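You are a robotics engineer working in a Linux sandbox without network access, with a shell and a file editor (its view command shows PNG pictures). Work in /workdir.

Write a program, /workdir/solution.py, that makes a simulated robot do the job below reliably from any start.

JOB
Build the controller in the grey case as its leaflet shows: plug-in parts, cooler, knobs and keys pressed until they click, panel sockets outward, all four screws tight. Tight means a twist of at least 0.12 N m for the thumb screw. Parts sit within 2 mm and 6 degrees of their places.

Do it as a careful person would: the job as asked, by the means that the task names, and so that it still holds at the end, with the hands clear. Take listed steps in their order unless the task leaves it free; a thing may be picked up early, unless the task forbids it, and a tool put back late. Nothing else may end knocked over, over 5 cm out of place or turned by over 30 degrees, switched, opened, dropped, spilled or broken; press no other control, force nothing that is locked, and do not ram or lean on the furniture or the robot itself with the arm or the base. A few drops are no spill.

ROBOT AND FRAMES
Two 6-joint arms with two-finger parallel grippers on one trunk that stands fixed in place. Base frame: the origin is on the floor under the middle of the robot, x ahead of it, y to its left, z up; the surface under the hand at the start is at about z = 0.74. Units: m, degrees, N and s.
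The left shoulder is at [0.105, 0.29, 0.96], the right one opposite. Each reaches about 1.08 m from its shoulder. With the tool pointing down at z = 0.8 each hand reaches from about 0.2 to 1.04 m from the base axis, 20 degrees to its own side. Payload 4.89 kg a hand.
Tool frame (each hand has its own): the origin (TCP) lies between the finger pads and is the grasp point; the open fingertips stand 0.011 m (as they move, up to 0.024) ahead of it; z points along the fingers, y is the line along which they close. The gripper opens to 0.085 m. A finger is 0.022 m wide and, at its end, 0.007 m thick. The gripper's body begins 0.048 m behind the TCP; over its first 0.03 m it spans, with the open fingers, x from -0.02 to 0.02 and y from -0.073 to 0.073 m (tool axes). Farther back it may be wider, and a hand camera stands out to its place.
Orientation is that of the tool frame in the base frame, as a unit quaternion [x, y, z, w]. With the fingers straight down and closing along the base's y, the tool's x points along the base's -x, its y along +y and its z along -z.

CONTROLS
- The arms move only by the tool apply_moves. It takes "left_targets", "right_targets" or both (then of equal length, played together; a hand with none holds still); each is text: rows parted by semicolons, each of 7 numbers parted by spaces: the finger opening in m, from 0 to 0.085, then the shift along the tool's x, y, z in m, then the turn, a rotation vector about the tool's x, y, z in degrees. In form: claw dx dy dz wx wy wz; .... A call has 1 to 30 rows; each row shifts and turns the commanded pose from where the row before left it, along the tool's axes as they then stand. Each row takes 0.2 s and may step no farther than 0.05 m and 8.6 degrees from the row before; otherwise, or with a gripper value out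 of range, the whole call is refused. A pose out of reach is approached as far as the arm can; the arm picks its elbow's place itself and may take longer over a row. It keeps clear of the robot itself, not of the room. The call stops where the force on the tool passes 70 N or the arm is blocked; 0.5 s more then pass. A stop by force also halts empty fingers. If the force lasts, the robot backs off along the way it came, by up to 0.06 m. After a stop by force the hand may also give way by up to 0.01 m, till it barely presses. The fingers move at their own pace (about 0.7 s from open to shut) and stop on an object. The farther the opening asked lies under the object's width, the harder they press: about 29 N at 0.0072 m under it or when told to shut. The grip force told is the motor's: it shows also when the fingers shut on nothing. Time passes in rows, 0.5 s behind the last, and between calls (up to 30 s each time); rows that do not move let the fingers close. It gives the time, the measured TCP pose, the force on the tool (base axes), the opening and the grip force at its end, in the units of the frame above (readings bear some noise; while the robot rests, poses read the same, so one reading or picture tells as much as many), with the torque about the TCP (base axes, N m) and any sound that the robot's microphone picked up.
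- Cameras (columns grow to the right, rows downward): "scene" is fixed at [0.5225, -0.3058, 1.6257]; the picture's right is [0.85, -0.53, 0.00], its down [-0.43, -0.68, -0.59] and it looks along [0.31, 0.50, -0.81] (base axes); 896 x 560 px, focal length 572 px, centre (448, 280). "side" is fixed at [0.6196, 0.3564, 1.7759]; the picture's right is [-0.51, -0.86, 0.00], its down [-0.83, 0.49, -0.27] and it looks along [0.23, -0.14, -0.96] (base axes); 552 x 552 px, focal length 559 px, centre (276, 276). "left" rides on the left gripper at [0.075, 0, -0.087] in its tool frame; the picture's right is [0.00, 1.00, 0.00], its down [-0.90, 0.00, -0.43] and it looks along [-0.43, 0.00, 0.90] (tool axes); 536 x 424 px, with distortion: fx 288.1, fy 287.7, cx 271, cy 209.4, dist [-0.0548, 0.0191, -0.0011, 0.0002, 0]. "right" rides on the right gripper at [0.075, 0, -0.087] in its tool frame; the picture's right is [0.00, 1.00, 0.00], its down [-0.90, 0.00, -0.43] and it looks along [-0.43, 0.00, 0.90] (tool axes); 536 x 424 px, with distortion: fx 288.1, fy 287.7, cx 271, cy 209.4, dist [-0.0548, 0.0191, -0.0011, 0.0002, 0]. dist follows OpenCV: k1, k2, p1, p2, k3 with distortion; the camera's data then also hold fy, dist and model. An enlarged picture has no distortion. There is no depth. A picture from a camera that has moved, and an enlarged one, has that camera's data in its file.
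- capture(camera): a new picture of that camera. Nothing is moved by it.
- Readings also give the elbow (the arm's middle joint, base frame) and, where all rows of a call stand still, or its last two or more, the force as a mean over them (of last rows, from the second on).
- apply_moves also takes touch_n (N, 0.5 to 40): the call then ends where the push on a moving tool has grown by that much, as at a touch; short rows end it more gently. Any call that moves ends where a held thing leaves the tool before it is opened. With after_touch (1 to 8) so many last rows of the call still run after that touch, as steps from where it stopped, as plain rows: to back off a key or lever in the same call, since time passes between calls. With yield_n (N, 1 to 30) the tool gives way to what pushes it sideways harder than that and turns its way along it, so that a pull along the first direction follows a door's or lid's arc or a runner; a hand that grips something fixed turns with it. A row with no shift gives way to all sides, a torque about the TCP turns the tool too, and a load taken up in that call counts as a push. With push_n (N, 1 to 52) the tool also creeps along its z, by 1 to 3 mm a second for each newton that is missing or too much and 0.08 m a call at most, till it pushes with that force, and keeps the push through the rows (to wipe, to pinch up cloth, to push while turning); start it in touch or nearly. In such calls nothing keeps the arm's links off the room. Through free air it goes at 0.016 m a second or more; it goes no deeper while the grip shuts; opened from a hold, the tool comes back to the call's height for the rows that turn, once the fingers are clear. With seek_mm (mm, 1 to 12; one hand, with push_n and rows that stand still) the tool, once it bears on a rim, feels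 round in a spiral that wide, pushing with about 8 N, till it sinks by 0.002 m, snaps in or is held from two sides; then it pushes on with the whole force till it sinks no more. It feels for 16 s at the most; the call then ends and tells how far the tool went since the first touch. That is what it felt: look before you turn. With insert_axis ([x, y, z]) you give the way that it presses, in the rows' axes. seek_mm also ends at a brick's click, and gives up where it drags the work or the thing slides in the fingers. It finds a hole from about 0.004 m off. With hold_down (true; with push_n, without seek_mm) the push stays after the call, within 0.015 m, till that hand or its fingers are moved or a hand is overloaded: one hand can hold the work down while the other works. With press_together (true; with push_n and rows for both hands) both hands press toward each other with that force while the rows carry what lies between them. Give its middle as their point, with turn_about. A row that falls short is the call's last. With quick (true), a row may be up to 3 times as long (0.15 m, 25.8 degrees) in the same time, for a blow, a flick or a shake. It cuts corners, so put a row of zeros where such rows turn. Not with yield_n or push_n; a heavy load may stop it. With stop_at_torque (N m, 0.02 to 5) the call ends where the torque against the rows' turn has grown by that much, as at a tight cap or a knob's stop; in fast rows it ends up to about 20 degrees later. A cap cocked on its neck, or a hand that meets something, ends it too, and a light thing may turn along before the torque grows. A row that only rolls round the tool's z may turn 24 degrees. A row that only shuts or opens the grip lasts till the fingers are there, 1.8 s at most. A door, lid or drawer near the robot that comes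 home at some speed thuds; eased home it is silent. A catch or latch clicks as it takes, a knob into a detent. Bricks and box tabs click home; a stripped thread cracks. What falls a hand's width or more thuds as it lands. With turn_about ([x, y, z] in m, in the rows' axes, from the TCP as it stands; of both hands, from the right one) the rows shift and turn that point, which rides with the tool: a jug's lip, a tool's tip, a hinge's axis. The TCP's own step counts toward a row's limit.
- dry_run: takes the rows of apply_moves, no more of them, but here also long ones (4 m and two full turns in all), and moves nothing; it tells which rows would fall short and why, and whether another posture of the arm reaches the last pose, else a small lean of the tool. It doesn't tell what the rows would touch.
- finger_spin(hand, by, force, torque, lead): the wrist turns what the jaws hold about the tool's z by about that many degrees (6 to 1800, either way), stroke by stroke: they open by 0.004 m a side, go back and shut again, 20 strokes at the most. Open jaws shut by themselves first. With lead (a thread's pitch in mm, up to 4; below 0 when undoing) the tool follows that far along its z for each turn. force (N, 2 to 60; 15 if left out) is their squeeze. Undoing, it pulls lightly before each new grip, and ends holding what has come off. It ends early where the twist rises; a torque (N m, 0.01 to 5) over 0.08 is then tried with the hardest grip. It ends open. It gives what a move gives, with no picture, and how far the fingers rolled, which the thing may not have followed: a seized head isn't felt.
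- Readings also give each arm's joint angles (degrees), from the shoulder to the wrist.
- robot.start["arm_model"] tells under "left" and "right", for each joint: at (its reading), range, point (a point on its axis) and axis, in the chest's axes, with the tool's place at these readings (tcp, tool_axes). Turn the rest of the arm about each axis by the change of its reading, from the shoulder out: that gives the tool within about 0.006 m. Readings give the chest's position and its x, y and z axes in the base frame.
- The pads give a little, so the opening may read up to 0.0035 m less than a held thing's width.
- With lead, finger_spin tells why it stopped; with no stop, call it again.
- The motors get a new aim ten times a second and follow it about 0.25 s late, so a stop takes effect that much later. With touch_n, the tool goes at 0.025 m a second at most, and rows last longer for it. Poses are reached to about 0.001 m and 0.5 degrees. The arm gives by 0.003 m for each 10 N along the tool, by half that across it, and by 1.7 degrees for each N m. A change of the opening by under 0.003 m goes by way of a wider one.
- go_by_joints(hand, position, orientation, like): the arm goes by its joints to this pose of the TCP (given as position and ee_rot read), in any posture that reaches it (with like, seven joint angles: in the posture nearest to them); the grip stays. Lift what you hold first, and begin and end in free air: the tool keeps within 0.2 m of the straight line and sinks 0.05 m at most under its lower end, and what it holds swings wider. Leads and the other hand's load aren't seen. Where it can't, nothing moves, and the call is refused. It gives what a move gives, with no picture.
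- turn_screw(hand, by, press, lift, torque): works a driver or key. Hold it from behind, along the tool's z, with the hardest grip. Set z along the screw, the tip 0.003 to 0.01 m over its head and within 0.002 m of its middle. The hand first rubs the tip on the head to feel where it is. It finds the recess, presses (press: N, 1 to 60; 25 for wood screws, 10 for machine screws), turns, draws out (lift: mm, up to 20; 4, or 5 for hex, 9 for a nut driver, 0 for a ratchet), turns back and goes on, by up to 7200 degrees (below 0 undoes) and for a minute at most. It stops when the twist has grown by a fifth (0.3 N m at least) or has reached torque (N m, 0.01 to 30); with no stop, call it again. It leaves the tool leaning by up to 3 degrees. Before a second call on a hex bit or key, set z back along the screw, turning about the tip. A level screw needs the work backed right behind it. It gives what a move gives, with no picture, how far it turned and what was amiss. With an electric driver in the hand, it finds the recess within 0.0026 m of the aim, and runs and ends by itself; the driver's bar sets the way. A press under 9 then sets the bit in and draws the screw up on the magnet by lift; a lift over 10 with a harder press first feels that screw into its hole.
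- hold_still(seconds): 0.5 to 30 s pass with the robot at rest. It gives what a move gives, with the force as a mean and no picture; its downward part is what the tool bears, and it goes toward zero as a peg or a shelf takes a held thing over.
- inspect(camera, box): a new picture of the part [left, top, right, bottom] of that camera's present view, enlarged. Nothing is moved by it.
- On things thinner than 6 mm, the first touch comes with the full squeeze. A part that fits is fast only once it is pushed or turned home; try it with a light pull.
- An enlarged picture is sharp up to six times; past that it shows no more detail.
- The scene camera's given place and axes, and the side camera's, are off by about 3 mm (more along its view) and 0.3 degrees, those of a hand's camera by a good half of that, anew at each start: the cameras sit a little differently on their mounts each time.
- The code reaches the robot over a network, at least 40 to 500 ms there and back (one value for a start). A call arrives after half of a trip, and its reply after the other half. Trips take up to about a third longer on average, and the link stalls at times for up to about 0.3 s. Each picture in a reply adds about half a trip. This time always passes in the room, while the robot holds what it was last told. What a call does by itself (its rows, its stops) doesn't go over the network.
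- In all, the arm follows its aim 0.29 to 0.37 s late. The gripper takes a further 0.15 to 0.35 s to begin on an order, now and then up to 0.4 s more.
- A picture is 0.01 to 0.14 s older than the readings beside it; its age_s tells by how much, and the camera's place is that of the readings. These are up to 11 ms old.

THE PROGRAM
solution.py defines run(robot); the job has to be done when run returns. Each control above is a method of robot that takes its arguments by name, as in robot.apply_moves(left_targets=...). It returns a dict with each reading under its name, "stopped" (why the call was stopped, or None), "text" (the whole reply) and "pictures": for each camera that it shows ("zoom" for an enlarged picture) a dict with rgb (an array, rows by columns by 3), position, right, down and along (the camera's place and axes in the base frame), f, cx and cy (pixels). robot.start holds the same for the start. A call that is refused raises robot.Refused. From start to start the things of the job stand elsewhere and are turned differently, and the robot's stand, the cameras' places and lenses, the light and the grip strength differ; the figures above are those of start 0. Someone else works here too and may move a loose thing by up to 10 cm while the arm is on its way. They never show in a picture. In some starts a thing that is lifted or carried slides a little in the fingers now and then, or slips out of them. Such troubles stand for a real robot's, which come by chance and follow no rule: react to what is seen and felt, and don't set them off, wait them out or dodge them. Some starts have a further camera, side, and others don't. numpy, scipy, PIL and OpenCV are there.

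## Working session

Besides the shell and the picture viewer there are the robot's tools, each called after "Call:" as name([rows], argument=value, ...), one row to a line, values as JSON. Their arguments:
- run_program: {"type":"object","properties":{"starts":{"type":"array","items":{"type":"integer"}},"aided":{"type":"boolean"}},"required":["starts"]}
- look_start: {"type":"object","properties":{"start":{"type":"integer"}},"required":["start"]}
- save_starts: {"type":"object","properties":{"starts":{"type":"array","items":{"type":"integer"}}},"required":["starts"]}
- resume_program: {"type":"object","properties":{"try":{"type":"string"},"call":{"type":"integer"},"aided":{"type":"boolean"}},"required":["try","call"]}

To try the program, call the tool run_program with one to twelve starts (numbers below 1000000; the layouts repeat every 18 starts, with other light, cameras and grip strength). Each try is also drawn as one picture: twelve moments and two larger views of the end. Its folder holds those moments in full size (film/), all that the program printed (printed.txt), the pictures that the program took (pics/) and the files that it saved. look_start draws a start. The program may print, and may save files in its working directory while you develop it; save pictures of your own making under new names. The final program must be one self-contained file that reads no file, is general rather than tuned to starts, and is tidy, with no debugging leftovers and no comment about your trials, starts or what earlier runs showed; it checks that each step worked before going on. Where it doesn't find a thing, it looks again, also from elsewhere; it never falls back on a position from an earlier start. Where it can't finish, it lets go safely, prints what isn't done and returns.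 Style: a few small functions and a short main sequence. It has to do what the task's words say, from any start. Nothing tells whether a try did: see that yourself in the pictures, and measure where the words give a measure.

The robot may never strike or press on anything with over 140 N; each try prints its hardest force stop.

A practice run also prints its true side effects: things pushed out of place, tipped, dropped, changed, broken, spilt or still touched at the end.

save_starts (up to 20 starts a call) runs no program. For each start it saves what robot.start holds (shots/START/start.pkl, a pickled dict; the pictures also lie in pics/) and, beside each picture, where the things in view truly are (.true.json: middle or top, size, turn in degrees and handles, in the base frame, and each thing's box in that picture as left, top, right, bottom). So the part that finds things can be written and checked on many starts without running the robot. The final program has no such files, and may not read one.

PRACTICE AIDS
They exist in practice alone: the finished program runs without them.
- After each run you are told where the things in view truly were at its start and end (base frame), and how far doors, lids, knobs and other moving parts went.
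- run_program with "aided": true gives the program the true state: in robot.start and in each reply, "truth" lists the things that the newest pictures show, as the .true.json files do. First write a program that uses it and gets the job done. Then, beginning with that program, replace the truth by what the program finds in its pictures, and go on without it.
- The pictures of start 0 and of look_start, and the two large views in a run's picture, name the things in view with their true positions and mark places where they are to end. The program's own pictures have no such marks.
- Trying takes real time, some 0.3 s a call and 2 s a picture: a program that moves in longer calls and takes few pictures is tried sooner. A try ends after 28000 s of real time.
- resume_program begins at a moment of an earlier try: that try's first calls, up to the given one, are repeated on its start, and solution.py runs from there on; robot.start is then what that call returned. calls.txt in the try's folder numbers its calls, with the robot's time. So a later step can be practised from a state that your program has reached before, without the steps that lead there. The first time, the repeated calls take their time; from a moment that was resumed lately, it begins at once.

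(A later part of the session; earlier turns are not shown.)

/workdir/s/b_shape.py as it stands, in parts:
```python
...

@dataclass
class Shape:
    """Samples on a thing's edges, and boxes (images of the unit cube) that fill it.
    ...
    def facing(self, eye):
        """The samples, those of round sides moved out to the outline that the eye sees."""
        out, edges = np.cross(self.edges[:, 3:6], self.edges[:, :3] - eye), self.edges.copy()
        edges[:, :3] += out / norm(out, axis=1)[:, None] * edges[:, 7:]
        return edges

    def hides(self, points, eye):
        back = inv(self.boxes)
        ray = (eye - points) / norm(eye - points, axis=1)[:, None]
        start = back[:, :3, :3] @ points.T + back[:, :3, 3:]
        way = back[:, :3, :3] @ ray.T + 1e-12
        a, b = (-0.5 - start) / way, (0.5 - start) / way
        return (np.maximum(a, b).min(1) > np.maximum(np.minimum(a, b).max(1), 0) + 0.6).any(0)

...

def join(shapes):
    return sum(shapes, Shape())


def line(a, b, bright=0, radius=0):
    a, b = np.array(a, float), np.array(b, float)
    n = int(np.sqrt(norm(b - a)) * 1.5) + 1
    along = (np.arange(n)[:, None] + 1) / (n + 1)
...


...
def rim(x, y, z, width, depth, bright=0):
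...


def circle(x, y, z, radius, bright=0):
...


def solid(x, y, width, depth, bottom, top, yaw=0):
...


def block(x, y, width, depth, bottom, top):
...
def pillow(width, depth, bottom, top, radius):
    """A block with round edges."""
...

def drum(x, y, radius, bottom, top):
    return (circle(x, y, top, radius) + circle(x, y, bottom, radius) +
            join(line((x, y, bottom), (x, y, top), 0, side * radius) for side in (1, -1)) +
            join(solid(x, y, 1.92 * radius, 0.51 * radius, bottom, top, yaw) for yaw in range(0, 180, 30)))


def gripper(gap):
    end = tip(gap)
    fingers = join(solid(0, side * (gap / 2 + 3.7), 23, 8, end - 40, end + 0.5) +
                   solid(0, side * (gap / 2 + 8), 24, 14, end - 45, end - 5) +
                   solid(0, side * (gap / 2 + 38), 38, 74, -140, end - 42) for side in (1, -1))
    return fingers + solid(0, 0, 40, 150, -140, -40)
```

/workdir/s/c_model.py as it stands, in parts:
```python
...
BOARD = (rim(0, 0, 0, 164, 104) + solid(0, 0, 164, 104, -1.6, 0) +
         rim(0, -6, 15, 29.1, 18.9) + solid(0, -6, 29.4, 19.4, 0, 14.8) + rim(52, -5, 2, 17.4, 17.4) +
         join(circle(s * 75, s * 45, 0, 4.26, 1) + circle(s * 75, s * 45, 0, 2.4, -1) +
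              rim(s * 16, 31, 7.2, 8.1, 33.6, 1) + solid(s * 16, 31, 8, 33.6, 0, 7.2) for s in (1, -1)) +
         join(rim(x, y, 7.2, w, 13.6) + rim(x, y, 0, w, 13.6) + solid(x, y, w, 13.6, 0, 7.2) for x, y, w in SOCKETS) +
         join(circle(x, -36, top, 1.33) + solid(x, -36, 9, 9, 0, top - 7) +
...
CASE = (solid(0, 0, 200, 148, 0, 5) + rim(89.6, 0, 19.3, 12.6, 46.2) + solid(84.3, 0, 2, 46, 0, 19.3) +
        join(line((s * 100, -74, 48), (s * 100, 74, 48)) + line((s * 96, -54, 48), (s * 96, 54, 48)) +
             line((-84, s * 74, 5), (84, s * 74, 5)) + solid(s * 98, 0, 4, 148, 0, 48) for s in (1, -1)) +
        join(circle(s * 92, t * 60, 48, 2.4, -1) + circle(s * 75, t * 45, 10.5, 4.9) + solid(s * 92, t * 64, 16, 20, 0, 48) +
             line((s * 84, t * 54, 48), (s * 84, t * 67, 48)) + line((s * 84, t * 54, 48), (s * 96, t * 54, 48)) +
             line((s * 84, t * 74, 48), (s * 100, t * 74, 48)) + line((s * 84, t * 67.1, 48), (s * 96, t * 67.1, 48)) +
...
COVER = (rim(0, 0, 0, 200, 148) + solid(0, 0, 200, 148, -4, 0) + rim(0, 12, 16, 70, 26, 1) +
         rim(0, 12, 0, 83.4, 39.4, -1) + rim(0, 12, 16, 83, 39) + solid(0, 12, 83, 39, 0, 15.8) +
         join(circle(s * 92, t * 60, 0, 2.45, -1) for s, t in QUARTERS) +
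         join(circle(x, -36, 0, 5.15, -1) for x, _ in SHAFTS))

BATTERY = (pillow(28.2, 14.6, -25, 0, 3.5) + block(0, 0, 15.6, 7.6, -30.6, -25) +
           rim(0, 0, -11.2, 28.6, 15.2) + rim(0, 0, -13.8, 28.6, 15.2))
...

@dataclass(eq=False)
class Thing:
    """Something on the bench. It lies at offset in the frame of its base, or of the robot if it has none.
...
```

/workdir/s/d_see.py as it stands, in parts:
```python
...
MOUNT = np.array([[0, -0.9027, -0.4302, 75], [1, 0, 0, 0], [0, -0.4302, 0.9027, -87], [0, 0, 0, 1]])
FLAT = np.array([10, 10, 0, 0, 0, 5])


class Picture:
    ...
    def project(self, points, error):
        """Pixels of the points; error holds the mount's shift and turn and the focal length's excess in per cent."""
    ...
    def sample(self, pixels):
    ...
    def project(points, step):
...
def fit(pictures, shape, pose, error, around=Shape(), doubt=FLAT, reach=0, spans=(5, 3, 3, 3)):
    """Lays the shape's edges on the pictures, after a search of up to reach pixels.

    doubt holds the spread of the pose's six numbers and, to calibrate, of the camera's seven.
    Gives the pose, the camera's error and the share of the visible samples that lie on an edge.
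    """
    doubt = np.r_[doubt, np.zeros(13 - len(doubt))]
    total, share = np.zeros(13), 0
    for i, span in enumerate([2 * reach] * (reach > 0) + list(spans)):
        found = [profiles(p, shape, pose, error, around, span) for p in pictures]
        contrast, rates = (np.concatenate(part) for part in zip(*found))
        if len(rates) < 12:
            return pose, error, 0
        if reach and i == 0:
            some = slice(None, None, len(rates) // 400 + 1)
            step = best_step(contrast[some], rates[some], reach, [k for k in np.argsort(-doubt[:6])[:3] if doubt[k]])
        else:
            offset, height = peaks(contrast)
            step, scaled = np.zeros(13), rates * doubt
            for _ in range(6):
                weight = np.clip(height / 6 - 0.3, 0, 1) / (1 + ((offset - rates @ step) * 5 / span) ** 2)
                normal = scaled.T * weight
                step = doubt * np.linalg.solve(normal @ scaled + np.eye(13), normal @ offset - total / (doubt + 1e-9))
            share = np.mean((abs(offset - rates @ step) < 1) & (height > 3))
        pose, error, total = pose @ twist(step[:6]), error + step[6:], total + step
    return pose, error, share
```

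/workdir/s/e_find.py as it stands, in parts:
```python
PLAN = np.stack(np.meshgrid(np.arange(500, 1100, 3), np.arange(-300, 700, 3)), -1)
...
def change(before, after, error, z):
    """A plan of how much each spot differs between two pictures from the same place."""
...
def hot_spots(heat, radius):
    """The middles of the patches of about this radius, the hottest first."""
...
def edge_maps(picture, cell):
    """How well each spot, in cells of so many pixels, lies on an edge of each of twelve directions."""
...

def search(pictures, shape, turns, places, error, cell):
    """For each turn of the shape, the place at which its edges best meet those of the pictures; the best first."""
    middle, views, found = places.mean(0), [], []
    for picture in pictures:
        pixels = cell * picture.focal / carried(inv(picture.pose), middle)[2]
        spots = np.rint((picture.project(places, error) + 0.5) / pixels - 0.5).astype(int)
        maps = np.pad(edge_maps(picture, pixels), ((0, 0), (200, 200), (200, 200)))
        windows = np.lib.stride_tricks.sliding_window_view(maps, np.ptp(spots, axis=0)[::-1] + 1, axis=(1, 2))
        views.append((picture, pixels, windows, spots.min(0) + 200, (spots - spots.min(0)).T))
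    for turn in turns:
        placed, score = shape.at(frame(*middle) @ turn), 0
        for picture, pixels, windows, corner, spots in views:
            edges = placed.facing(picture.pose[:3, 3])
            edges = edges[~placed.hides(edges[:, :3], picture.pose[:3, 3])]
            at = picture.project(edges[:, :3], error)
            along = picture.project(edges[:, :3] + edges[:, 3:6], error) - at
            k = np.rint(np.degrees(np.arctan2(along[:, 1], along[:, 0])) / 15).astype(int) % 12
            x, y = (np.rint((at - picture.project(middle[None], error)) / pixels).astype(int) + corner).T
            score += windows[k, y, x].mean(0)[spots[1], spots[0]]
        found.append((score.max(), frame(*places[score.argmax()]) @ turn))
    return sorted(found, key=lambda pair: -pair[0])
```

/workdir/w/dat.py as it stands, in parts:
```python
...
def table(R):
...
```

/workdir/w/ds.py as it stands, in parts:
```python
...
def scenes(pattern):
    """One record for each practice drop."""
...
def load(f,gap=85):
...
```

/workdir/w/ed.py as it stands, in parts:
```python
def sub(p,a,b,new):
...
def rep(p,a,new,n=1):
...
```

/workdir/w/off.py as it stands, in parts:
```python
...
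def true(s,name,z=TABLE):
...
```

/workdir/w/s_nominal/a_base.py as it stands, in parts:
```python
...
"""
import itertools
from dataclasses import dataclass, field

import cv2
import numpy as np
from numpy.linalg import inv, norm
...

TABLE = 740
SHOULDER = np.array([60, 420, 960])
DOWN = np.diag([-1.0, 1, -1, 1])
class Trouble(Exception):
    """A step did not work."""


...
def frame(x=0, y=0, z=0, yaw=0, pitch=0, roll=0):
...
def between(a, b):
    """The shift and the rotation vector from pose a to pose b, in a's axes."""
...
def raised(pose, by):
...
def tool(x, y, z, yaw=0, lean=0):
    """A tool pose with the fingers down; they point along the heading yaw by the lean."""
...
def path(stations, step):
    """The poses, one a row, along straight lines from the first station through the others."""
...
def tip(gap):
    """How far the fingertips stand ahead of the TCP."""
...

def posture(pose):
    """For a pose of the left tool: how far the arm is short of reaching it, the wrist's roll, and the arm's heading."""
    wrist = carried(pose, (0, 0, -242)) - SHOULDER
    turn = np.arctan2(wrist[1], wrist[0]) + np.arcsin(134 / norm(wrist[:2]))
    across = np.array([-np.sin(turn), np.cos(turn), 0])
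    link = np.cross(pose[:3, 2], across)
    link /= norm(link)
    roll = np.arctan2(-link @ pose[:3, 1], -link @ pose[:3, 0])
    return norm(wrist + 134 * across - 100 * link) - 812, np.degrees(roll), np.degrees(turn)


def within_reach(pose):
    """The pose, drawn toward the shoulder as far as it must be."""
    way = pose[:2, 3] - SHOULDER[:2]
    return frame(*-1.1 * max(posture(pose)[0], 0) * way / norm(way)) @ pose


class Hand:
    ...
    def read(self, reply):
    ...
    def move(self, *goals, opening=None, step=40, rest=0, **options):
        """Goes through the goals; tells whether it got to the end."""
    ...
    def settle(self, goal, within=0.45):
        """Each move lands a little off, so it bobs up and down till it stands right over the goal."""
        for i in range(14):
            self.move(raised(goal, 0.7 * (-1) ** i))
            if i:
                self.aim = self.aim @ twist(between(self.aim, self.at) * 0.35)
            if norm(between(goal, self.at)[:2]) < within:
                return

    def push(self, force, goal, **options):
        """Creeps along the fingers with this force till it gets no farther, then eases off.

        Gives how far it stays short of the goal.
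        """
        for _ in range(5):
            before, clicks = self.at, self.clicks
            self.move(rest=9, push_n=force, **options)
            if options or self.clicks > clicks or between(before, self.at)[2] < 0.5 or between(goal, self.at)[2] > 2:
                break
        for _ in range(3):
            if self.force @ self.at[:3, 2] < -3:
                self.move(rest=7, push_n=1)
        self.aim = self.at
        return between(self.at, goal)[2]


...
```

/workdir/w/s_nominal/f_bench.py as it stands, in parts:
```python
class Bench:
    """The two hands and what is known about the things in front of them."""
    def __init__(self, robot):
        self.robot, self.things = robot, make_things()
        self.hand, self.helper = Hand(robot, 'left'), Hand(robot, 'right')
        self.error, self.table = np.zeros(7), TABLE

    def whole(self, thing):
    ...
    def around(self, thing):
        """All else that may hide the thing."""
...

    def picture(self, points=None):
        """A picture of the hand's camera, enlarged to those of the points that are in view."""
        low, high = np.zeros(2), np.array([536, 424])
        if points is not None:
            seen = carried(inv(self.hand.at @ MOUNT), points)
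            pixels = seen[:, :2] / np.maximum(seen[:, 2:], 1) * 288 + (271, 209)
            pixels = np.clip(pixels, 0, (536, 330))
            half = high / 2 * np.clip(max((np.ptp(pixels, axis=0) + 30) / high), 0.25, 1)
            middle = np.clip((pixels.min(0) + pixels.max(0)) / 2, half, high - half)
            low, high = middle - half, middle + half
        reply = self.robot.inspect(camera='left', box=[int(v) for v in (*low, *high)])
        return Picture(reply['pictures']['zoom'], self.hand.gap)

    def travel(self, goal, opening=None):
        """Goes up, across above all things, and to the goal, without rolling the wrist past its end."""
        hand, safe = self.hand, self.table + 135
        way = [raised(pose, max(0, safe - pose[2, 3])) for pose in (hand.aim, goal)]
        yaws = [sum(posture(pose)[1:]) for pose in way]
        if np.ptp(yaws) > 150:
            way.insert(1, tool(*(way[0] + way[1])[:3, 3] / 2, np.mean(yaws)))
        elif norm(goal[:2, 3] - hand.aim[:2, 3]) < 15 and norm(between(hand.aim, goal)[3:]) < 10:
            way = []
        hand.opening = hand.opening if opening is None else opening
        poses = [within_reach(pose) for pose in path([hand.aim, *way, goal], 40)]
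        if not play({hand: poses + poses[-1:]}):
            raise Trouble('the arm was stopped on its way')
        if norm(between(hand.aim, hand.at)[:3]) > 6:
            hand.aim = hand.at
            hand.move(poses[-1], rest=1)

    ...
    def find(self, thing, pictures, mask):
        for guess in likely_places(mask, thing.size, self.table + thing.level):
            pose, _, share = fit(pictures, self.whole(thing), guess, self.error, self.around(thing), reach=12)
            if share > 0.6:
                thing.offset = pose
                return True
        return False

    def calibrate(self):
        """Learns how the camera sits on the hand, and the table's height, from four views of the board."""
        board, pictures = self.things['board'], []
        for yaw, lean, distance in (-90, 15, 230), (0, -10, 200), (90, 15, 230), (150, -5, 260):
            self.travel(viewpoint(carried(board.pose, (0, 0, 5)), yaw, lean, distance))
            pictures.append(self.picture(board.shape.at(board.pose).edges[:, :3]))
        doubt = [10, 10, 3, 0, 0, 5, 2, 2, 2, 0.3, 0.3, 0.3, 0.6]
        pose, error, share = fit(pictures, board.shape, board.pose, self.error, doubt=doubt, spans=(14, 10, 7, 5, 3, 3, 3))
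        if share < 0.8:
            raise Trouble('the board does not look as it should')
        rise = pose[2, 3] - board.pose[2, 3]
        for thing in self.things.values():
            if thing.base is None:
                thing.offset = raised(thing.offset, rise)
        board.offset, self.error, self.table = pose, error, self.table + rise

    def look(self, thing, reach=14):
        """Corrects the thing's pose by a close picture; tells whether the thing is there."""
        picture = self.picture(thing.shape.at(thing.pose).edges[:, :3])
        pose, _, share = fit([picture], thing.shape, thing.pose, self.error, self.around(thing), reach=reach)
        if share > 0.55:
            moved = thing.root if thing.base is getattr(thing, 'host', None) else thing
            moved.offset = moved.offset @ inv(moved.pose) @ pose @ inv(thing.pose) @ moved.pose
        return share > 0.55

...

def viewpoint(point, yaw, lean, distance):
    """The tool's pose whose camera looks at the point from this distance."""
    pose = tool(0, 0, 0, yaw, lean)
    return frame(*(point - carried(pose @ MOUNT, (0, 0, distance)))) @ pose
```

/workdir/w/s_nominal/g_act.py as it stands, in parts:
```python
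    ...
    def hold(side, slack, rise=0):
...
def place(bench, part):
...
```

View /workdir/w/a.png

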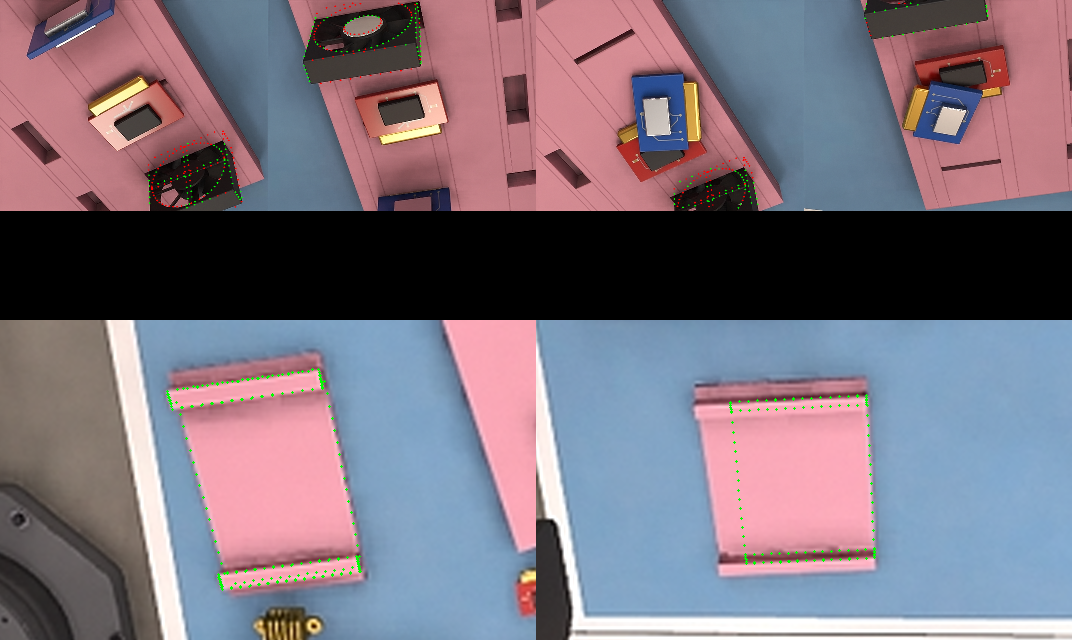

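```bash
cd /workdir; python3 - <<'E'
import sys; sys.path.insert(0,'w')
from ed import *
# ---- base
rep('s/a_base.py',"import itertools\nfrom dataclasses import dataclass, field\n","import itertools\nfrom collections import namedtuple\nfrom dataclasses import dataclass, field\nfrom functools import lru_cache\n")
rep('s/a_base.py','''    """A step did not work."""
''','''    """A step did not work, but may be tried again."""


class DeadEnd(Exception):
    """The job cannot go on."""
''')
sub('s/a_base.py',"def posture(pose):","def within_reach",'''Posture = namedtuple('Posture', 'short roll heading forearm')


def posture(pose):
    """For a pose of the left tool: how far the arm is short of it, the wrist's roll, the arm's heading, the forearm's end."""
    wrist = carried(pose, (0, 0, -242)) - SHOULDER
    turn = np.arctan2(wrist[1], wrist[0]) + np.arcsin(134 / norm(wrist[:2]))
    across = np.array([-np.sin(turn), np.cos(turn), 0])
    link = np.cross(pose[:3, 2], across)
    link /= norm(link)
    roll = np.arctan2(-link @ pose[:3, 1], -link @ pose[:3, 0])
    end = wrist + 134 * across - 100 * link
    return Posture(norm(end) - 812, np.degrees(roll), np.degrees(turn), SHOULDER + end)


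''')
rep('s/a_base.py',"max(posture(pose)[0], 0)","max(posture(pose).short, 0)")
rep('s/a_base.py',"if norm(between(goal, self.at)[:2]) < within:","if norm((goal - self.at)[:2, 3]) < within:")
rep('s/a_base.py','''    def push(self, force''','''    def feel(self, goal, step=1.5):
        """Goes slowly to the goal or till it touches; gives how far it stays short."""
        self.move(goal, step=step, rest=1, touch_n=4)
        return norm((goal - self.aim)[:3, 3])

    def push(self, force''')
# ---- shapes
rep('s/b_shape.py','''

def join(shapes)''','''
    def bounds(self):
        """The middle and the radius."""
        points = self.skin(20)
        return (points.min(0) + points.max(0)) / 2, norm(np.ptp(points, axis=0)) / 2


def join(shapes)''')
# ---- models
sub('s/c_model.py',"BATTERY = (",None,'''BATTERY = (pillow(28.7, 14.8, -24.6, 0, 5) + block(0, 0, 15.6, 7.9, -30.6, -24.6) +
           join(line((-9, s * 7.5, z), (9, s * 7.5, z)) + line((s * 14.5, -3, z), (s * 14.5, 3, z))
                for s in (1, -1) for z in (-11.5, -14.1)))
BRICK = block(0, 0, 31.6, 19.2, -18.8, 0) + rim(0, 0, 0, 23.9, 12.9, 1) + block(0, 0, 23.7, 7.6, -24.7, -18.8)
RELAY = block(0, 0, 20.6, 15.2, -22.9, 0) + rim(0, 0, 0, 5.9, 9.9, 1) + block(0, 0, 13.5, 8, -28.7, -22.9)
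CARD = block(0, 0, 2.3, 35.7, -21.9, 0) + block(0, 0, 7.7, 17.6, -14.7, -4.2) + block(0, 0, 2.2, 27.4, -27.4, -21.9)
FAN = block(0, 0, 9.7, 39.8, -39.9, 0) + (
    circle(0, 0, 4.85, 18.9) + circle(0, 0, -4.85, 18.9) + circle(0, 0, 4.4, 7.6, 1) +
    rim(0, 0, -4.85, 1.6, 37) + rim(0, 0, -4.85, 37, 1.6)).at(frame(z=-20, pitch=90))
COOLER = (block(0, 0, 21.7, 21.7, -22, -18.5) + solid(0, 0, 21.6, 21.5, -18.5, -0.2) +
          join(rim(x, 0, 0, 1.2, 21.7, 1) + join(line((x + s * 0.6, t * 10.85, -18.5), (x + s * 0.6, t * 10.85, 0))
                                                 for s, t in QUARTERS) for x in np.linspace(-10.25, 10.25, 6)) +
          join(drum(s * 16, 0, 4.55, -21.9, -18) + circle(s * 16, 0, -18, 1.74, -1) for s in (1, -1)))
SCREW = drum(0, 0, 7.5, -11.8, 0, 0.4) + drum(0, 0, 1.8, -21, -11.8)
KNOB = drum(0, 0, 9.9, -17, 0, 0.3) + circle(0, 0, 0, 6.83, 1) + circle(0, 0, -17, 3, 1)
KEY = drum(0, 0, 7.2, -12.7, 0, 0.3) + circle(0, 0, -4.2, 7.5) + circle(0, 0, -12.7, 3.1, 1)


def panel(places, width, height, z, side):
    sockets = join(block(x, 0, width, height, 1.25, 6.3) + rim(x, 0, 6.3, width - 5.3, height - 4, -1) for x in places)
    return block(0, 0, 186.6, 2.5, -42, 0) + sockets.at(frame(z=z, roll=-90 * side))


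def pad(width, depth):
    return rim(0, 0, 0, width, depth) + solid(0, 0, width, depth, -13, 0)


def stand(width, depth):
    return solid(0, 0, width, depth, 0, 4) + join(solid(s * (width / 2 - 5), 0, 10, depth, 0, 14) for s in (1, -1))


SAME = (np.eye(4),)
HALF_TURNS = (frame(), frame(yaw=180))
ALL_ROUND = tuple(frame(yaw=yaw) for yaw in range(0, 360, 30))
FAN_TURNS = tuple(frame(z=-20, roll=roll) @ frame(z=20) for roll in range(0, 360, 90))


@dataclass(eq=False)
class Thing:
    """Something on the bench. It lies at offset in the frame of its base, or of the robot if it has none.

    A thing that stands alone is sought by its colour, in a plan drawn at the given level above the table.
    """
    name: str
    shape: Shape
    size: tuple = None
    colour: str = None
    level: float = 0
    base: object = None
    offset: np.ndarray = None

    @property
    def pose(self):
        return self.base.pose @ self.offset if self.base else self.offset

    @property
    def root(self):
        return self.base.root if isinstance(self.base, Thing) else self


@dataclass(eq=False)
class Part(Thing):
    """A thing that waits at home, a thing and a pose on it, to be built in at seat in its host's frame.

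    grasp is the tool's pose on it, width what the fingers then span, top its height between them, lead the
    height over the seat at which it meets its guides, and alike the turns that leave it as it is.
    """
    home: tuple = None
    host: Thing = None
    seat: np.ndarray = None
    grasp: np.ndarray = None
    width: float = 0
    top: float = 0
    lead: float = 0
    alike: tuple = SAME
    latches: bool = True
    stands: bool = True
    lost: bool = False

    @property
    def home_pose(self):
        return self.home[0].pose @ self.home[1]


def make_things():
    """All things by name, with the parts in the leaflet's order."""
    things = {}

    def add(thing):
        things[thing.name] = thing
        return thing

    def part(name, shape, home, host, seat, width, depth, lead, alike=SAME, side=90, x=0, y=0, **more):
        base, offset = (None, None) if 'size' in more else home
        return add(Part(name, shape, base=base, offset=offset, home=home, host=host, seat=seat, width=width,
                        grasp=tool(x, y, tip(width) - depth, side), lead=lead, alike=alike, **more))

    case = add(Thing('case', CASE, (200, 148), 'grey'))
    left = add(Thing('parts pad', pad(150, 180), (150, 180), 'pink', 13))
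    right = add(Thing('panel pad', pad(210, 140), (210, 140), 'pink', 13))
    board = part('board', BOARD, (add(Thing('board stand', stand(114, 84))), frame(z=15.9)), case, frame(z=12), 30, -4, 9,
                 y=-6, top=15, latches=False, size=(164, 104), colour='green', level=15.9)
    part('battery', BATTERY, (left, frame(48, 7.7, 25.1)), board, frame(54, 32, 32.2), 29, 16, 7, HALF_TURNS)
    part('power brick', BRICK, (left, frame(0, 7.7, 19.2)), board, frame(-56, 32, 26.2), 32, 14, 7, HALF_TURNS)
    part('relay', RELAY, (left, frame(-48, 7.7, 23.3, 90)), board, frame(-56, -4, 30.2), 21, 16, 7, HALF_TURNS)
    for name, x, socket in ('red card', 0, 16), ('blue card', -48, -16):
        part(name, CARD, (left, frame(x, 61.7, 22.1)), board, frame(socket, 31, 29.2), 8, 16, 7, HALF_TURNS, stands=False)
    part('fan', FAN, (left, frame(48, 61.7, 30)), case, frame(90.5, 0, 45), 40, 18, 15, FAN_TURNS, 0, -8.3, latches=False)
    part('cooler', COOLER, (left, frame(-38, -50, 22.1)), board, frame(52, -5, 24), 22, 12, 8, HALF_TURNS)
    for name, shape, y, groove in (('black panel', panel((-45, 45), 29.9, 11, -19.4, 1), 50.2, 69.8),
                                   ('blue panel', panel((-55, -25, 25, 55), 16, 9.6, -18.2, -1), 10.8, -69.8)):
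        part(name, shape, (right, frame(0.8, y, 32)), case, frame(0, groove, 47), 2.5, 14, 43, side=0,
             latches=False, stands=False)
    cover = part('cover', COVER, (add(Thing('cover stand', stand(124, 110))), frame(z=18.2)), case, frame(z=52), 40, -3, 16,
                 side=0, y=12, top=16, latches=False, size=(200, 148), colour='grey', level=18.2)
    for i, (s, t) in enumerate([(-1, 1), (1, -1), (1, 1), (-1, -1)]):
        part(f'screw {i + 1}', SCREW, (right, frame(34 * i - 87.2, -40.4, 12.3)), cover, frame(s * 92, t * 60, 12),
             16, 9, 10, ALL_ROUND, latches=False, stands=False)
    for name, x, shaft in ('left knob', 50.7, -54), ('right knob', 87.6, 54):
        part(name, KNOB, (right, frame(x, -40.4, 17.3)), cover, frame(shaft, -36, 18.5), 21, 11, 11, ALL_ROUND, 0)
    for name, x, shaft in ('red key', 52, 17), ('green key', 14, -17):
        part(name, KEY, (left, frame(x, -50, 13.1)), cover, frame(shaft, -36, 14), 15, 9, 7, ALL_ROUND)
    return things
''')
sub('s/b_shape.py',"def drum(","def gripper",'''def drum(x, y, radius, bottom, top, bulge=0):
    return (circle(x, y, top, radius) + circle(x, y, bottom, radius) +
            join(line((x, y, bottom), (x, y, top), 0, side * (radius + bulge)) for side in (1, -1)) +
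            join(solid(x, y, 1.96 * radius, 0.5 * radius, bottom, top, yaw) for yaw in range(0, 180, 30)))


''')
# ---- fit
rep('s/d_see.py',"FLAT = np.array([10, 10, 0, 0, 0, 5])\n","FLAT = np.array([10, 10, 0, 0, 0, 5])\nFit = namedtuple('Fit', 'pose error share count')\n")
rep('s/d_see.py',"    Gives the pose, the camera's error and the share of the visible samples that lie on an edge.","    Gives the pose, the camera's error, the share of the visible samples that lie on an edge, and their number.")
rep('s/d_see.py',"return pose, error, 0","return Fit(pose, error, 0, 0)")
rep('s/d_see.py',"(abs(offset - rates @ step) < 1)","(abs(offset - rates @ step) < span / 3)")
rep('s/d_see.py',"    return pose, error, share","    return Fit(pose, error, share, len(rates))")
# ---- search
sub('s/e_find.py',"def search(",None,'''def likely_turns(part):
    """Turns about the part's middle, in even steps, with those left out that look the same."""
    middle, radius = part.shape.bounds()
    round_part = part.alike is ALL_ROUND
    for tilt in range(0, 31 if part.size else 181, 15 if round_part or part.size else 30):
        level = tilt % 180 == 0
        spins = 1 if round_part or level else 4 * int(np.ceil(3 * np.sin(np.radians(tilt))))
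        for spin in np.linspace(0, 360, spins, endpoint=False)[:(spins + 1) // 2 if part.alike is HALF_TURNS else None]:
            for yaw in range(0, 1 if round_part and level else 360, 15 if radius < 50 else 6):
                yield frame(yaw=yaw, roll=tilt) @ frame(yaw=spin) @ frame(*-middle)


def search(pictures, shape, turns, places, room, error, cell):
    """For each turn of the shape, the place at which its edges best meet those of the pictures; the best first.

    room tells how far the shape may reach down from each place.
    """
    middle, views, found = places.mean(0), [], []
    for picture in pictures:
        pixels = cell * picture.focal / carried(inv(picture.pose), middle)[2]
        spots = np.rint((picture.project(places, error) + 0.5) / pixels - 0.5).astype(int)
        maps = np.pad(edge_maps(picture, pixels), ((0, 0), (250, 250), (250, 250)))
        windows = np.lib.stride_tricks.sliding_window_view(maps, np.ptp(spots, axis=0)[::-1] + 1, axis=(1, 2))
        views.append((picture, pixels, windows, spots.min(0) + 250, (spots - spots.min(0)).T))
    for turn in turns:
        placed = shape.at(frame(*middle) @ turn)
        score = np.where(middle[2] - placed.edges[:, 2].min() < room, 0.0, -9)
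        for picture, pixels, windows, corner, spots in views:
            edges = placed.facing(picture.pose[:3, 3])
            edges = edges[~placed.hides(edges[:, :3], picture.pose[:3, 3])]
            edges = edges[::len(edges) // 150 + 1]
            at = picture.project(edges[:, :3], error)
            along = picture.project(edges[:, :3] + edges[:, 3:6], error) - at
            k = np.rint(np.degrees(np.arctan2(along[:, 1], along[:, 0])) / 15).astype(int) % 12
            x, y = (np.rint((at - picture.project(middle[None], error)) / pixels).astype(int) + corner).T
            score += windows[k, y, x].mean(0)[spots[1], spots[0]]
        found.append((score.max(), frame(*places[score.argmax()]) @ turn))
    return [pose for _, pose in sorted(found, key=lambda pair: -pair[0])]


def best_fit(pictures, part, guesses, error, around, accept):
    """Fits the part from each guess, and the best once more turned over each way; gives the best that is accepted."""
    centre = frame(*part.shape.bounds()[0])
    shape = part.shape.at(inv(centre))

    def best(poses):
        fits = [fit(pictures, shape, pose @ centre, error, around, [5, 5, 5, 12, 12, 12], spans=(14, 10, 7, 5, 4, 4))
                for pose in poses]
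        fits = [found._replace(pose=found.pose @ inv(centre)) for found in fits]
        return max(filter(accept, fits), key=lambda found: found.count * (found.share - 0.4), default=None)

    found = best(guesses)
    flips = frame(), frame(yaw=180), frame(pitch=180), frame(roll=180)
    return found and (best([found.pose @ centre @ flip @ inv(centre) for flip in flips]) or found)


def looks_red(pictures, part, pose, error):
    points = carried(pose, part.shape.skin(3))
    seen = np.concatenate([picture.sample(picture.project(points, error)[None])[0] for picture in pictures])
    return np.median(seen[:, 0] / (seen[:, 1] + 1)) > 1.15


class Relief:
    """How high things stand over each square millimetre of the bench."""
    CORNER = np.array([450, -350])

    def __init__(self, shape, table):
        self.table, self.heights = table, np.full((1100, 750), table, np.float32)
        self.heights[:, LEAFLET - self.CORNER[0]:] += 100
        cube = list(itertools.product((0.5, -0.5), repeat=3))
        for points in sorted((carried(box, cube) for box in shape.boxes), key=lambda points: points[:, 2].max()):
            outline = cv2.convexHull(np.int32(np.rint(points[:, :2]) - self.CORNER))
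            cv2.fillConvexPoly(self.heights, outline, float(points[:, 2].max()))
        self.grown = {0: self.heights}

    def under(self, points, margin=0):
        """The greatest height within the margin around each point; with a margin below zero, the least."""
        if margin not in self.grown:
            disc = cv2.getStructuringElement(cv2.MORPH_ELLIPSE, (2 * abs(margin) + 1,) * 2)
            self.grown[margin] = (cv2.dilate if margin > 0 else cv2.erode)(self.heights, disc)
        cells = np.clip(np.rint(points[..., :2]).astype(int) - self.CORNER, 0, (749, 1099))
        return self.grown[margin][cells[..., 1], cells[..., 0]]

    def clears(self, poses, width, opening):
        """For which of these tool poses the gripper, closing from the opening to the width, touches nothing."""
        free = poses[:, 2, 2] < -0.45
        for points, margin, rise in gripper_skin(round(width), round(opening)):
            placed = points @ poses[free, :3, :3].transpose(0, 2, 1) + poses[free, None, :3, 3]
            free[free] = (placed[..., 2] > self.under(placed, margin) + rise).all(1)
        return free

    def reaches(self, pose):
        arm = posture(pose)
        return arm.short < -3 and abs(arm.roll) < 168 and arm.forearm[2] > self.under(arm.forearm, 30) + 70


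def sight(pictures, bench, part, spot):
    """The part's best fit near the spot in these pictures, or None."""
    middle, radius = part.shape.bounds()
    cell, span = np.clip(radius / 14, 1, 4), 24 + 0.35 * radius
    relief, across = bench.relief(part, fixed=True), np.arange(-span, span, cell)
    levels = np.arange(bench.table + 3, relief.under(spot, 40) + 30, 2 * cell)
    places = np.stack(np.meshgrid(spot[0] + across, spot[1] + across, levels), -1).reshape(-1, 3)
    room = places[:, 2] + 2 * cell - relief.under(places, -int(radius / 3))
    guesses = search(pictures, part.shape, likely_turns(part), places, room, bench.error, cell)[:14]
    guesses += [pose for pose in (part.pose, part.home_pose, part.host.pose @ part.seat) if norm(pose[:2, 3] - spot) < span + 15]

    def accept(found):
        if found.share < 0.4:
            return False
        if part.shape in (CARD, KEY) and looks_red(pictures, part, found.pose, bench.error) != ('red' in part.name):
            return False
        return part.shape is KEY or not any(
            norm(carried(other.pose, other.shape.bounds()[0]) - carried(found.pose, middle)) < 6
            for other in bench.parts if other is not part)

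    return best_fit(pictures, part, guesses, bench.error, bench.around(part), accept)
''')
rep('s/a_base.py',"TABLE = 740\n","TABLE, LEAFLET = 740, 1020\n")
rep('s/b_shape.py',"@dataclass\nclass Shape","@dataclass(eq=False)\nclass Shape")
open('s/b_shape.py','a').write('''

@lru_cache(None)
def gripper_skin(width, opening):
    """Points on the closing gripper in three lots, each with the room it needs beside and below it."""
    end, stroke = tip(width), (opening - width) / 2

    def fingers(thickness, front, back):
        return join(solid(0, side * (width + stroke + thickness) / 2, 22, stroke + thickness, end - back, end - front)
                    for side in (1, -1))

    body = (solid(0, 0, 40, opening + 68, end - 55, end - 40) + solid(0, 0, 40, 146, -80, end - 55) +
            solid(0, 0, 80, 100, -280, -80) + solid(75, 0, 74, 50, -125, -64))
    return (fingers(6.5, 0, 6.5).skin(3.5), 1, 0.2), (fingers(12.5, 6.5, 40).skin(4), 1, 0.2), (body.skin(13), 7, 2)
''')
# ---- bench
rep('s/f_bench.py',"        self.error, self.table = np.zeros(7), TABLE\n","        self.parts = [thing for thing in self.things.values() if isinstance(thing, Part)]\n        self.error, self.table, self.overviews = np.zeros(7), TABLE, []\n")
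rep('s/f_bench.py','''    def picture(self, points=None)''','''    def relief(self, part, fixed=False):
        """The relief of all but the part; if fixed, also without the parts that stand loose."""
        return Relief(join(t.shape.at(t.pose) for t in self.things.values() if t is not part and not
                           (fixed and t in self.parts and t.base is not t.host)), self.table)

    def picture(self, points=None)''')
rep('s/f_bench.py',"yaws = [sum(posture(pose)[1:]) for pose in way]","yaws = [arm.roll + arm.heading for arm in map(posture, way)]")
rep('s/f_bench.py',"pose, _, share = fit(pictures, self.whole","pose, _, share, _ = fit(pictures, self.whole")
rep('s/f_bench.py',"pose, error, share = fit(pictures, board.shape, board.pose, self.error, doubt=doubt, spans=(14, 10, 7, 5, 3, 3, 3))","pose, error, share, _ = fit(pictures, board.shape, board.pose, self.error, doubt=doubt, spans=(14, 10, 7, 5, 3, 3, 3))")
rep('s/f_bench.py',"pose, _, share = fit([picture]","pose, _, share, _ = fit([picture]")
sub('s/f_bench.py',"        for thing in self.things.values():\n            if thing.base is None:","    def look(",'''        for thing in self.things.values():
            if thing.size:
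                thing.offset = raised(thing.offset, rise)
        board.offset, self.error, self.table = pose, error, self.table + rise
        for part in self.parts:
            if part.size:
                part.home[0].offset = part.pose @ inv(part.home[1])

''')
rep('s/f_bench.py','''

def viewpoint(''','''
    def overview(self):
        """Two pictures of the whole bench, always from the same places."""
        pictures = {}
        for y in sorted((425, 125), key=lambda y: abs(y - self.hand.at[1, 3])):
            self.travel(tool(790, y, self.table + 390, -90), 85)
            self.hand.move(rest=1)
            pictures[y] = self.picture()
        return pictures

    def close_ups(self, point, radius):
        """Pictures of what lies within the radius around the point, from five sides."""
        pictures, arm = [], posture(tool(*point)).heading
        for yaw, lean in (-85, -20), (-95, 12), (5, 15), (105, 12), (160, -3):
            self.travel(viewpoint(point, arm + yaw, lean, 200 + 0.7 * radius), 85)
            pictures.append(self.picture(point + radius * np.r_[np.eye(3), -np.eye(3)]))
        return pictures

    def likely_spots(self, part):
        """Where the bench has changed since the part was last at home, then all around its home."""
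        now, home, radius = self.overview(), part.home_pose[:2, 3], part.shape.bounds()[1]
        levels, distance = self.relief(part, fixed=True).under(PLAN).ravel() + 8, norm(PLAN - home, axis=2)
        for before in self.overviews[::-1]:
            heat = np.maximum(*[change(before[y], now[y], self.error, levels) for y in now])
            if heat[distance < radius].mean() > 0.5 or before is self.overviews[0]:
                break
        spots = list(itertools.islice(hot_spots(heat * np.exp(-distance / 600), radius), 7))
        ring = np.reshape(np.meshgrid(*[np.arange(-2, 3) * (40 + 0.5 * radius)] * 2), (2, -1)).T
        return spots + [home + step for step in sorted(ring, key=norm) if norm(step) < 115]

    def locate(self, part, spots):
        """Looks closely at one spot after the other till it has the part's pose; tells whether it has."""
        radius, relief, fits = part.shape.bounds()[1], self.relief(part, fixed=True), []
        for i, spot in enumerate(spots):
            pictures = self.close_ups(np.r_[spot, min(relief.under(spot), self.table + 52) + 10], 28 + 1.1 * radius)
            fits += filter(None, [sight(pictures, self, part, spot)])
            best = max(fits, key=lambda found: found.share, default=None)
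            if best and best.share > 0.62 - 0.03 * i:
                part.base, part.offset, part.lost = None, best.pose, False
                return True
        return False


def viewpoint(''')
E
cat > s/fa_plan.py <<'E'


# ---------------------------------------------------------------- planning for a part that lies astray

Pinch = namedtuple('Pinch', 'grasp width opening worth')
WAYS_UP = [frame(), frame(roll=90), frame(roll=-90), frame(pitch=90), frame(pitch=-90), frame(roll=180)]


def pinches(part):
    """All ways to take the part from above between two parallel faces, with how well they hold."""
    skin, middle = part.shape.skin(1.2), part.shape.bounds()[0]
    axes = [*(ALL_ROUND[:6] if part.alike is ALL_ROUND else ALL_ROUND[:6:3]), frame(roll=90)]
    for turn in (axis @ frame(pitch=angle) for axis in axes for angle in range(0, 360, 5)):
        down = -(part.pose @ turn)[2, 2]
        if down < 0.47 or abs((part.pose @ turn)[2, 1]) > 0.65:
            continue
        points, centre = carried(inv(turn), skin), carried(inv(turn), middle)
        for x in centre[0] + np.linspace(-1, 1, 9) * min(np.ptp(points[:, 0]) / 2, 50):
            beside, y, z = (points[abs(points[:, 0] - x) < 12.5] - (x, 0, 0)).T
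            for depth in z.min() + np.r_[3:12, 12:26:2]:
                low, high = y[z < depth + 1].min(), y[z < depth + 1].max()
                pads = (abs(beside) < 10.5) & (z < depth - 0.3)
                touched = pads & ((y < low + 0.4) | (y > high - 0.4))
                contact = min((touched & (y < low + 0.4)).sum(), (touched & (y > high - 0.4)).sum())
                if contact >= 10 and high - low < 60:
                    lever = norm([x + beside[touched].mean() - centre[0], z[touched].mean() - centre[2]])
                    grasp = turn @ frame(x, (low + high) / 2, depth - tip(high - low))
                    for side, (room, bonus) in itertools.product(HALF_TURNS, ((9, 10), (4, 0))):
                        worth = 4 * np.sqrt(min(contact, 100)) - 0.5 * lever + 15 * down + bonus
                        yield Pinch(grasp @ side, high - low, high - low + room, worth)


def free_pinches(relief, part, options):
    """Those of the pinches for which there is room, the best first."""
    free, key = [], lambda pinch: (round(pinch.width), round(pinch.opening))
    for size, lot in itertools.groupby(sorted(options, key=key), key):
        lot = list(lot)
        poses = part.pose @ np.array([pinch.grasp for pinch in lot])
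        for back in 0, 10, 25:
            room = relief.clears(poses @ frame(z=-back), *size)
            lot, poses = list(itertools.compress(lot, room)), poses[room]
        free += [pinch for pinch, pose in zip(lot, poses) if relief.reaches(pose)]
    return sorted(free, key=lambda pinch: -pinch.worth)


def takes_as_it_is(relief, part):
    """Whether the part can be taken by its usual grasp; its pose becomes the like one that suits the arm best."""
    options = [Pinch(turn @ part.grasp, part.width, part.width + 7, -abs(posture(part.pose @ turn @ part.grasp).roll))
               for turn in part.alike if (part.pose @ turn)[2, 2] > 0.75]
    for pinch in free_pinches(relief, part, options):
        part.offset = part.offset @ pinch.grasp @ inv(part.grasp)
        return True
    return False


def free_spots(relief):
    """The five widest patches of bare mat within easy reach."""
    bare = (relief.under(PLAN) < relief.table + 1) & (abs(PLAN - (750, 230)) < (170, 350)).all(2)
    room = cv2.distanceTransform(np.uint8(bare), cv2.DIST_L2, 3) - norm(PLAN - SHOULDER[:2], axis=2) / 60
    for _ in range(5):
        spot = PLAN[np.unravel_index(room.argmax(), room.shape)]
        room[norm(PLAN - spot, axis=2) < 50] = -np.inf
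        yield spot


def resting_places(relief, part):
    """Poses to put the part down in: first the upright ones, then those on its side, then those upside down."""
    skin, middle = part.shape.skin(20), part.shape.bounds()[0]
    ranks, spots = ([], [], []), list(free_spots(relief))
    for way in WAYS_UP:
        rank = 1 - round(max((way @ turn)[2, 2] for turn in part.alike))
        lying = frame(*-carried(way, middle)[:2], relief.table - carried(way, skin)[:, 2].min()) @ way
        if rank or part.stands:
            ranks[rank].extend(frame(*spot) @ turn @ lying for spot in spots for turn in ALL_ROUND)
    if not part.stands:
        ranks[0].extend(part.home_pose @ turn for turn in part.alike)
    return [np.array(rests) for rests in ranks if rests]


def free_rest(relief, rests, pinch):
    """The first of the rests in which the fingers lie level and the arm has room, or None."""
    rests = rests[abs((rests @ pinch.grasp)[:, 2, 1]) < 0.2]
    rests = rests[relief.clears(rests @ pinch.grasp, pinch.width, pinch.width + 8)]
    return next((rest for rest in rests if relief.reaches(rest @ pinch.grasp) and
                 abs(posture(rest @ pinch.grasp).roll) < 140), None)


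def best_pinch(relief, part):
    """The pinch by which the part can be brought nearest to upright, or None."""
    options = free_pinches(relief, part, pinches(part))
    if 'panel' in part.name:
        return next((pinch for pinch in options if abs(pinch.grasp[0, 2]) < 0.65), None)
    return next((pinch for rests in resting_places(relief, part) for pinch in options
                 if free_rest(relief, rests, pinch) is not None), None)
E
cat > w/p5.py <<'E'
from ds import *
for _f in ('f_bench','fa_plan'): exec(open(f'/workdir/s/{_f}.py').read())
def bench_of(r):
    b=Bench.__new__(Bench); b.things=make_things(); b.parts=[t for t in b.things.values() if isinstance(t,Part)]; s=r['state']; b.error,b.table=s['error'],s['table']
    for n,(base,off) in s['things'].items(): b.things[n].base,b.things[n].offset=b.things.get(base),off
    st=int(r['id'][:2]); b.things['board stand'].offset=true(st,'main board'); b.things['cover stand'].offset=true(st,'controller cover')
    return b
if __name__=='__main__':
  for r in scenes('w/keep/021/*'):
    if not any(k in r['id'] for k in sys.argv[1].split(',')): continue
    t0=time.time(); b=bench_of(r); part=b.things[r['name']]; t=np.array(r['truth']['centre'])*1e3; P=[load(f) for f in r['close']]
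    f=sight(P,b,part,t[:2]+[6,-5]); t1=time.time(); msg='NONE'
    if f:
        T=f.pose; part.base,part.offset=None,T; rel=b.relief(part)
        msg=f"{f.share:.2f} {f.count} d{norm(carried(T,part.shape.bounds()[0])-t):.0f} tilt {np.degrees(np.arccos(T[2,2])):.0f}/{r['truth'].get('tilt','?')}"
        if takes_as_it_is(rel,part): msg+=' direct'
        else:
            p=best_pinch(rel,part)
            if p is None: msg+=' NOPLAN'
            else:
                msg+=f" w{p.width:.0f}/{p.opening:.0f} lean{np.degrees(np.arccos(-(T@p.grasp)[2,2])):.0f} q{p.worth:.0f}"
                if 'panel' not in r['name']:
                  for i,rs in enumerate(resting_places(rel,part)):
                    x=free_rest(rel,rs,p)
                    if x is not None: msg+=f' rank{i}'; break
        pickle.dump(T,open(f"w/loc/{r['id']}.pkl",'wb'))
    print(r['id'],msg,f'{t1-t0:.0f}+{time.time()-t1:.0f}s',flush=True)
E
export OMP_NUM_THREADS=1 OPENBLAS_NUM_THREADS=1; timeout 570 bash -c '(python3 w/p5.py battery,brick,relay,fan > w/l1.txt 2>&1 &  python3 w/p5.py card,cooler,key > w/l2.txt 2>&1; wait)'; cat w/l1.txt w/l2.txt
```

```text
36 battery 0.80 452 d1 tilt 90/90 w15/24 lean30 q61 rank0 11+25s
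36 power brick 0.70 521 d1 tilt 179/180 w32/41 lean29 q61 rank1 8+8s
36 fan 0.81 764 d0 tilt 0/0 direct 12+0s
37 power brick 0.76 522 d1 tilt 90/90 w32/41 lean50 q57 rank0 8+19s
37 relay 0.79 416 d1 tilt 0/0 direct 8+0s
39 battery 0.83 470 d1 tilt 90/90 w29/38 lean30 q53 rank0 9+7s
39 power brick 0.75 471 d1 tilt 90/90 w32/41 lean0 q64 rank1 10+12s
39 relay 0.78 429 d1 tilt 90/90 w29/38 lean5 q64 rank1 10+7s
39 fan 0.95 860 d1 tilt 90/90 w40/49 lean30 q61 rank0 11+14s
40 battery NONE 7+0s
40 power brick 0.78 501 d1 tilt 90/90 w25/34 lean0 q64 rank1 7+21s
40 relay 0.76 443 d0 tilt 89/90 w21/30 lean34 q49 rank0 7+8s
40 fan 0.91 693 d1 tilt 90/90 w40/49 lean30 q61 rank0 12+12s
41 battery 0.82 366 d1 tilt 89/90 w29/38 lean9 q63 rank1 10+6s
41 fan 0.70 764 d1 tilt 180/0 direct 12+0s
42 power brick 0.80 509 d0 tilt 90/90 w32/41 lean30 q61 rank0 8+18s
42 fan 0.85 875 d1 tilt 87/109 w40/49 lean33 q50 rank0 11+8s
44 battery 0.82 467 d1 tilt 90/90 w19/28 lean30 q34 rank0 7+7s
44 power brick 0.84 465 d1 tilt 1/0 direct 8+0s
44 relay 0.77 409 d1 tilt 89/90 w21/30 lean11 q64 rank1 9+7s
44 fan 0.91 649 d1 tilt 90/90 w40/49 lean35 q34 rank0 12+9s
47 power brick 0.84 458 d1 tilt 0/0 direct 10+0s
51 battery 0.84 400 d2 tilt 90/90 w19/28 lean35 q35 rank0 9+3s
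51 power brick 0.82 474 d1 tilt 0/0 direct 8+0s
51 relay 0.76 358 d1 tilt 0/0 w15/24 lean0 q61 rank0 10+5s
51 fan 0.89 743 d1 tilt 90/90 w40/49 lean30 q42 rank0 13+10s
36 red card 0.80 607 d1 tilt 89/90 w36/45 lean1 q63 rank1 11+6s
36 blue card 0.84 611 d1 tilt 91/92 w27/36 lean8 q62 rank1 10+7s
37 red card 0.81 590 d1 tilt 88/90 w36/45 lean43 q35 rank0 8+5s
37 cooler 0.94 1331 d1 tilt 0/0 direct 11+0s
37 red key 0.84 333 d1 tilt 1/0 direct 8+0s
37 green key NONE 7+0s
38 blue card 0.79 578 d1 tilt 90/90 w36/45 lean30 q38 rank0 8+6s
38 cooler 0.83 1375 d1 tilt 0/0 direct 13+0s
38 green key 0.84 401 d1 tilt 180/180 w14/23 lean30 q49 rank1 7+58s
39 blue card 0.82 609 d1 tilt 91/90 w36/40 lean41 q21 rank0 9+4s
39 cooler 0.69 1080 d2 tilt 119/119 w22/31 lean2 q62 rank1 11+14s
39 red key 0.76 331 d1 tilt 2/0 direct 5+0s
39 green key 0.83 333 d1 tilt 2/0 direct 6+0s
40 red card 0.77 607 d0 tilt 92/90 w36/45 lean2 q63 rank1 8+5s
40 blue card 0.86 473 d1 tilt 90/90 w36/45 lean30 q39 rank0 8+3s
40 cooler 0.73 1049 d0 tilt 180/180 w22/31 lean30 q58 rank1 13+14s
41 red card 0.75 578 d1 tilt 90/90 w36/45 lean0 q63 rank1 9+6s
41 blue card 0.76 586 d0 tilt 89/90 w27/36 lean1 q62 rank1 9+4s
41 cooler 0.92 1437 d1 tilt 0/0 direct 11+0s
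42 red card 0.81 588 d1 tilt 89/90 w36/45 lean1 q63 rank1 9+4s
42 cooler 0.87 1433 d1 tilt 0/0 direct 11+0s
42 red key NONE 5+0s
44 red card 0.79 586 d1 tilt 90/90 w36/45 lean60 q35 rank0 8+5s
44 blue card 0.73 615 d2 tilt 90/90 w36/45 lean35 q40 rank0 8+4s
44 cooler 0.84 998 d1 tilt 91/90 w22/31 lean1 q61 rank1 10+9s
44 red key 0.79 400 d1 tilt 180/180 w14/23 lean35 q49 rank1 6+70s
44 green key 0.84 370 d1 tilt 89/90 w14/23 lean35 q40 rank0 5+14s
47 blue card 0.84 564 d1 tilt 90/90 w27/36 lean0 q54 rank1 8+3s
47 cooler 0.86 1407 d1 tilt 0/0 direct 11+0s
47 green key 0.85 338 d0 tilt 2/0 w14/23 lean2 q64 rank0 7+15s
51 red card 0.76 607 d1 tilt 90/90 w36/45 lean60 q35 rank0 7+4s
51 blue card 0.80 592 d1 tilt 94/93 w36/45 lean6 q62 rank1 7+4s
51 cooler NONE 10+0s
```

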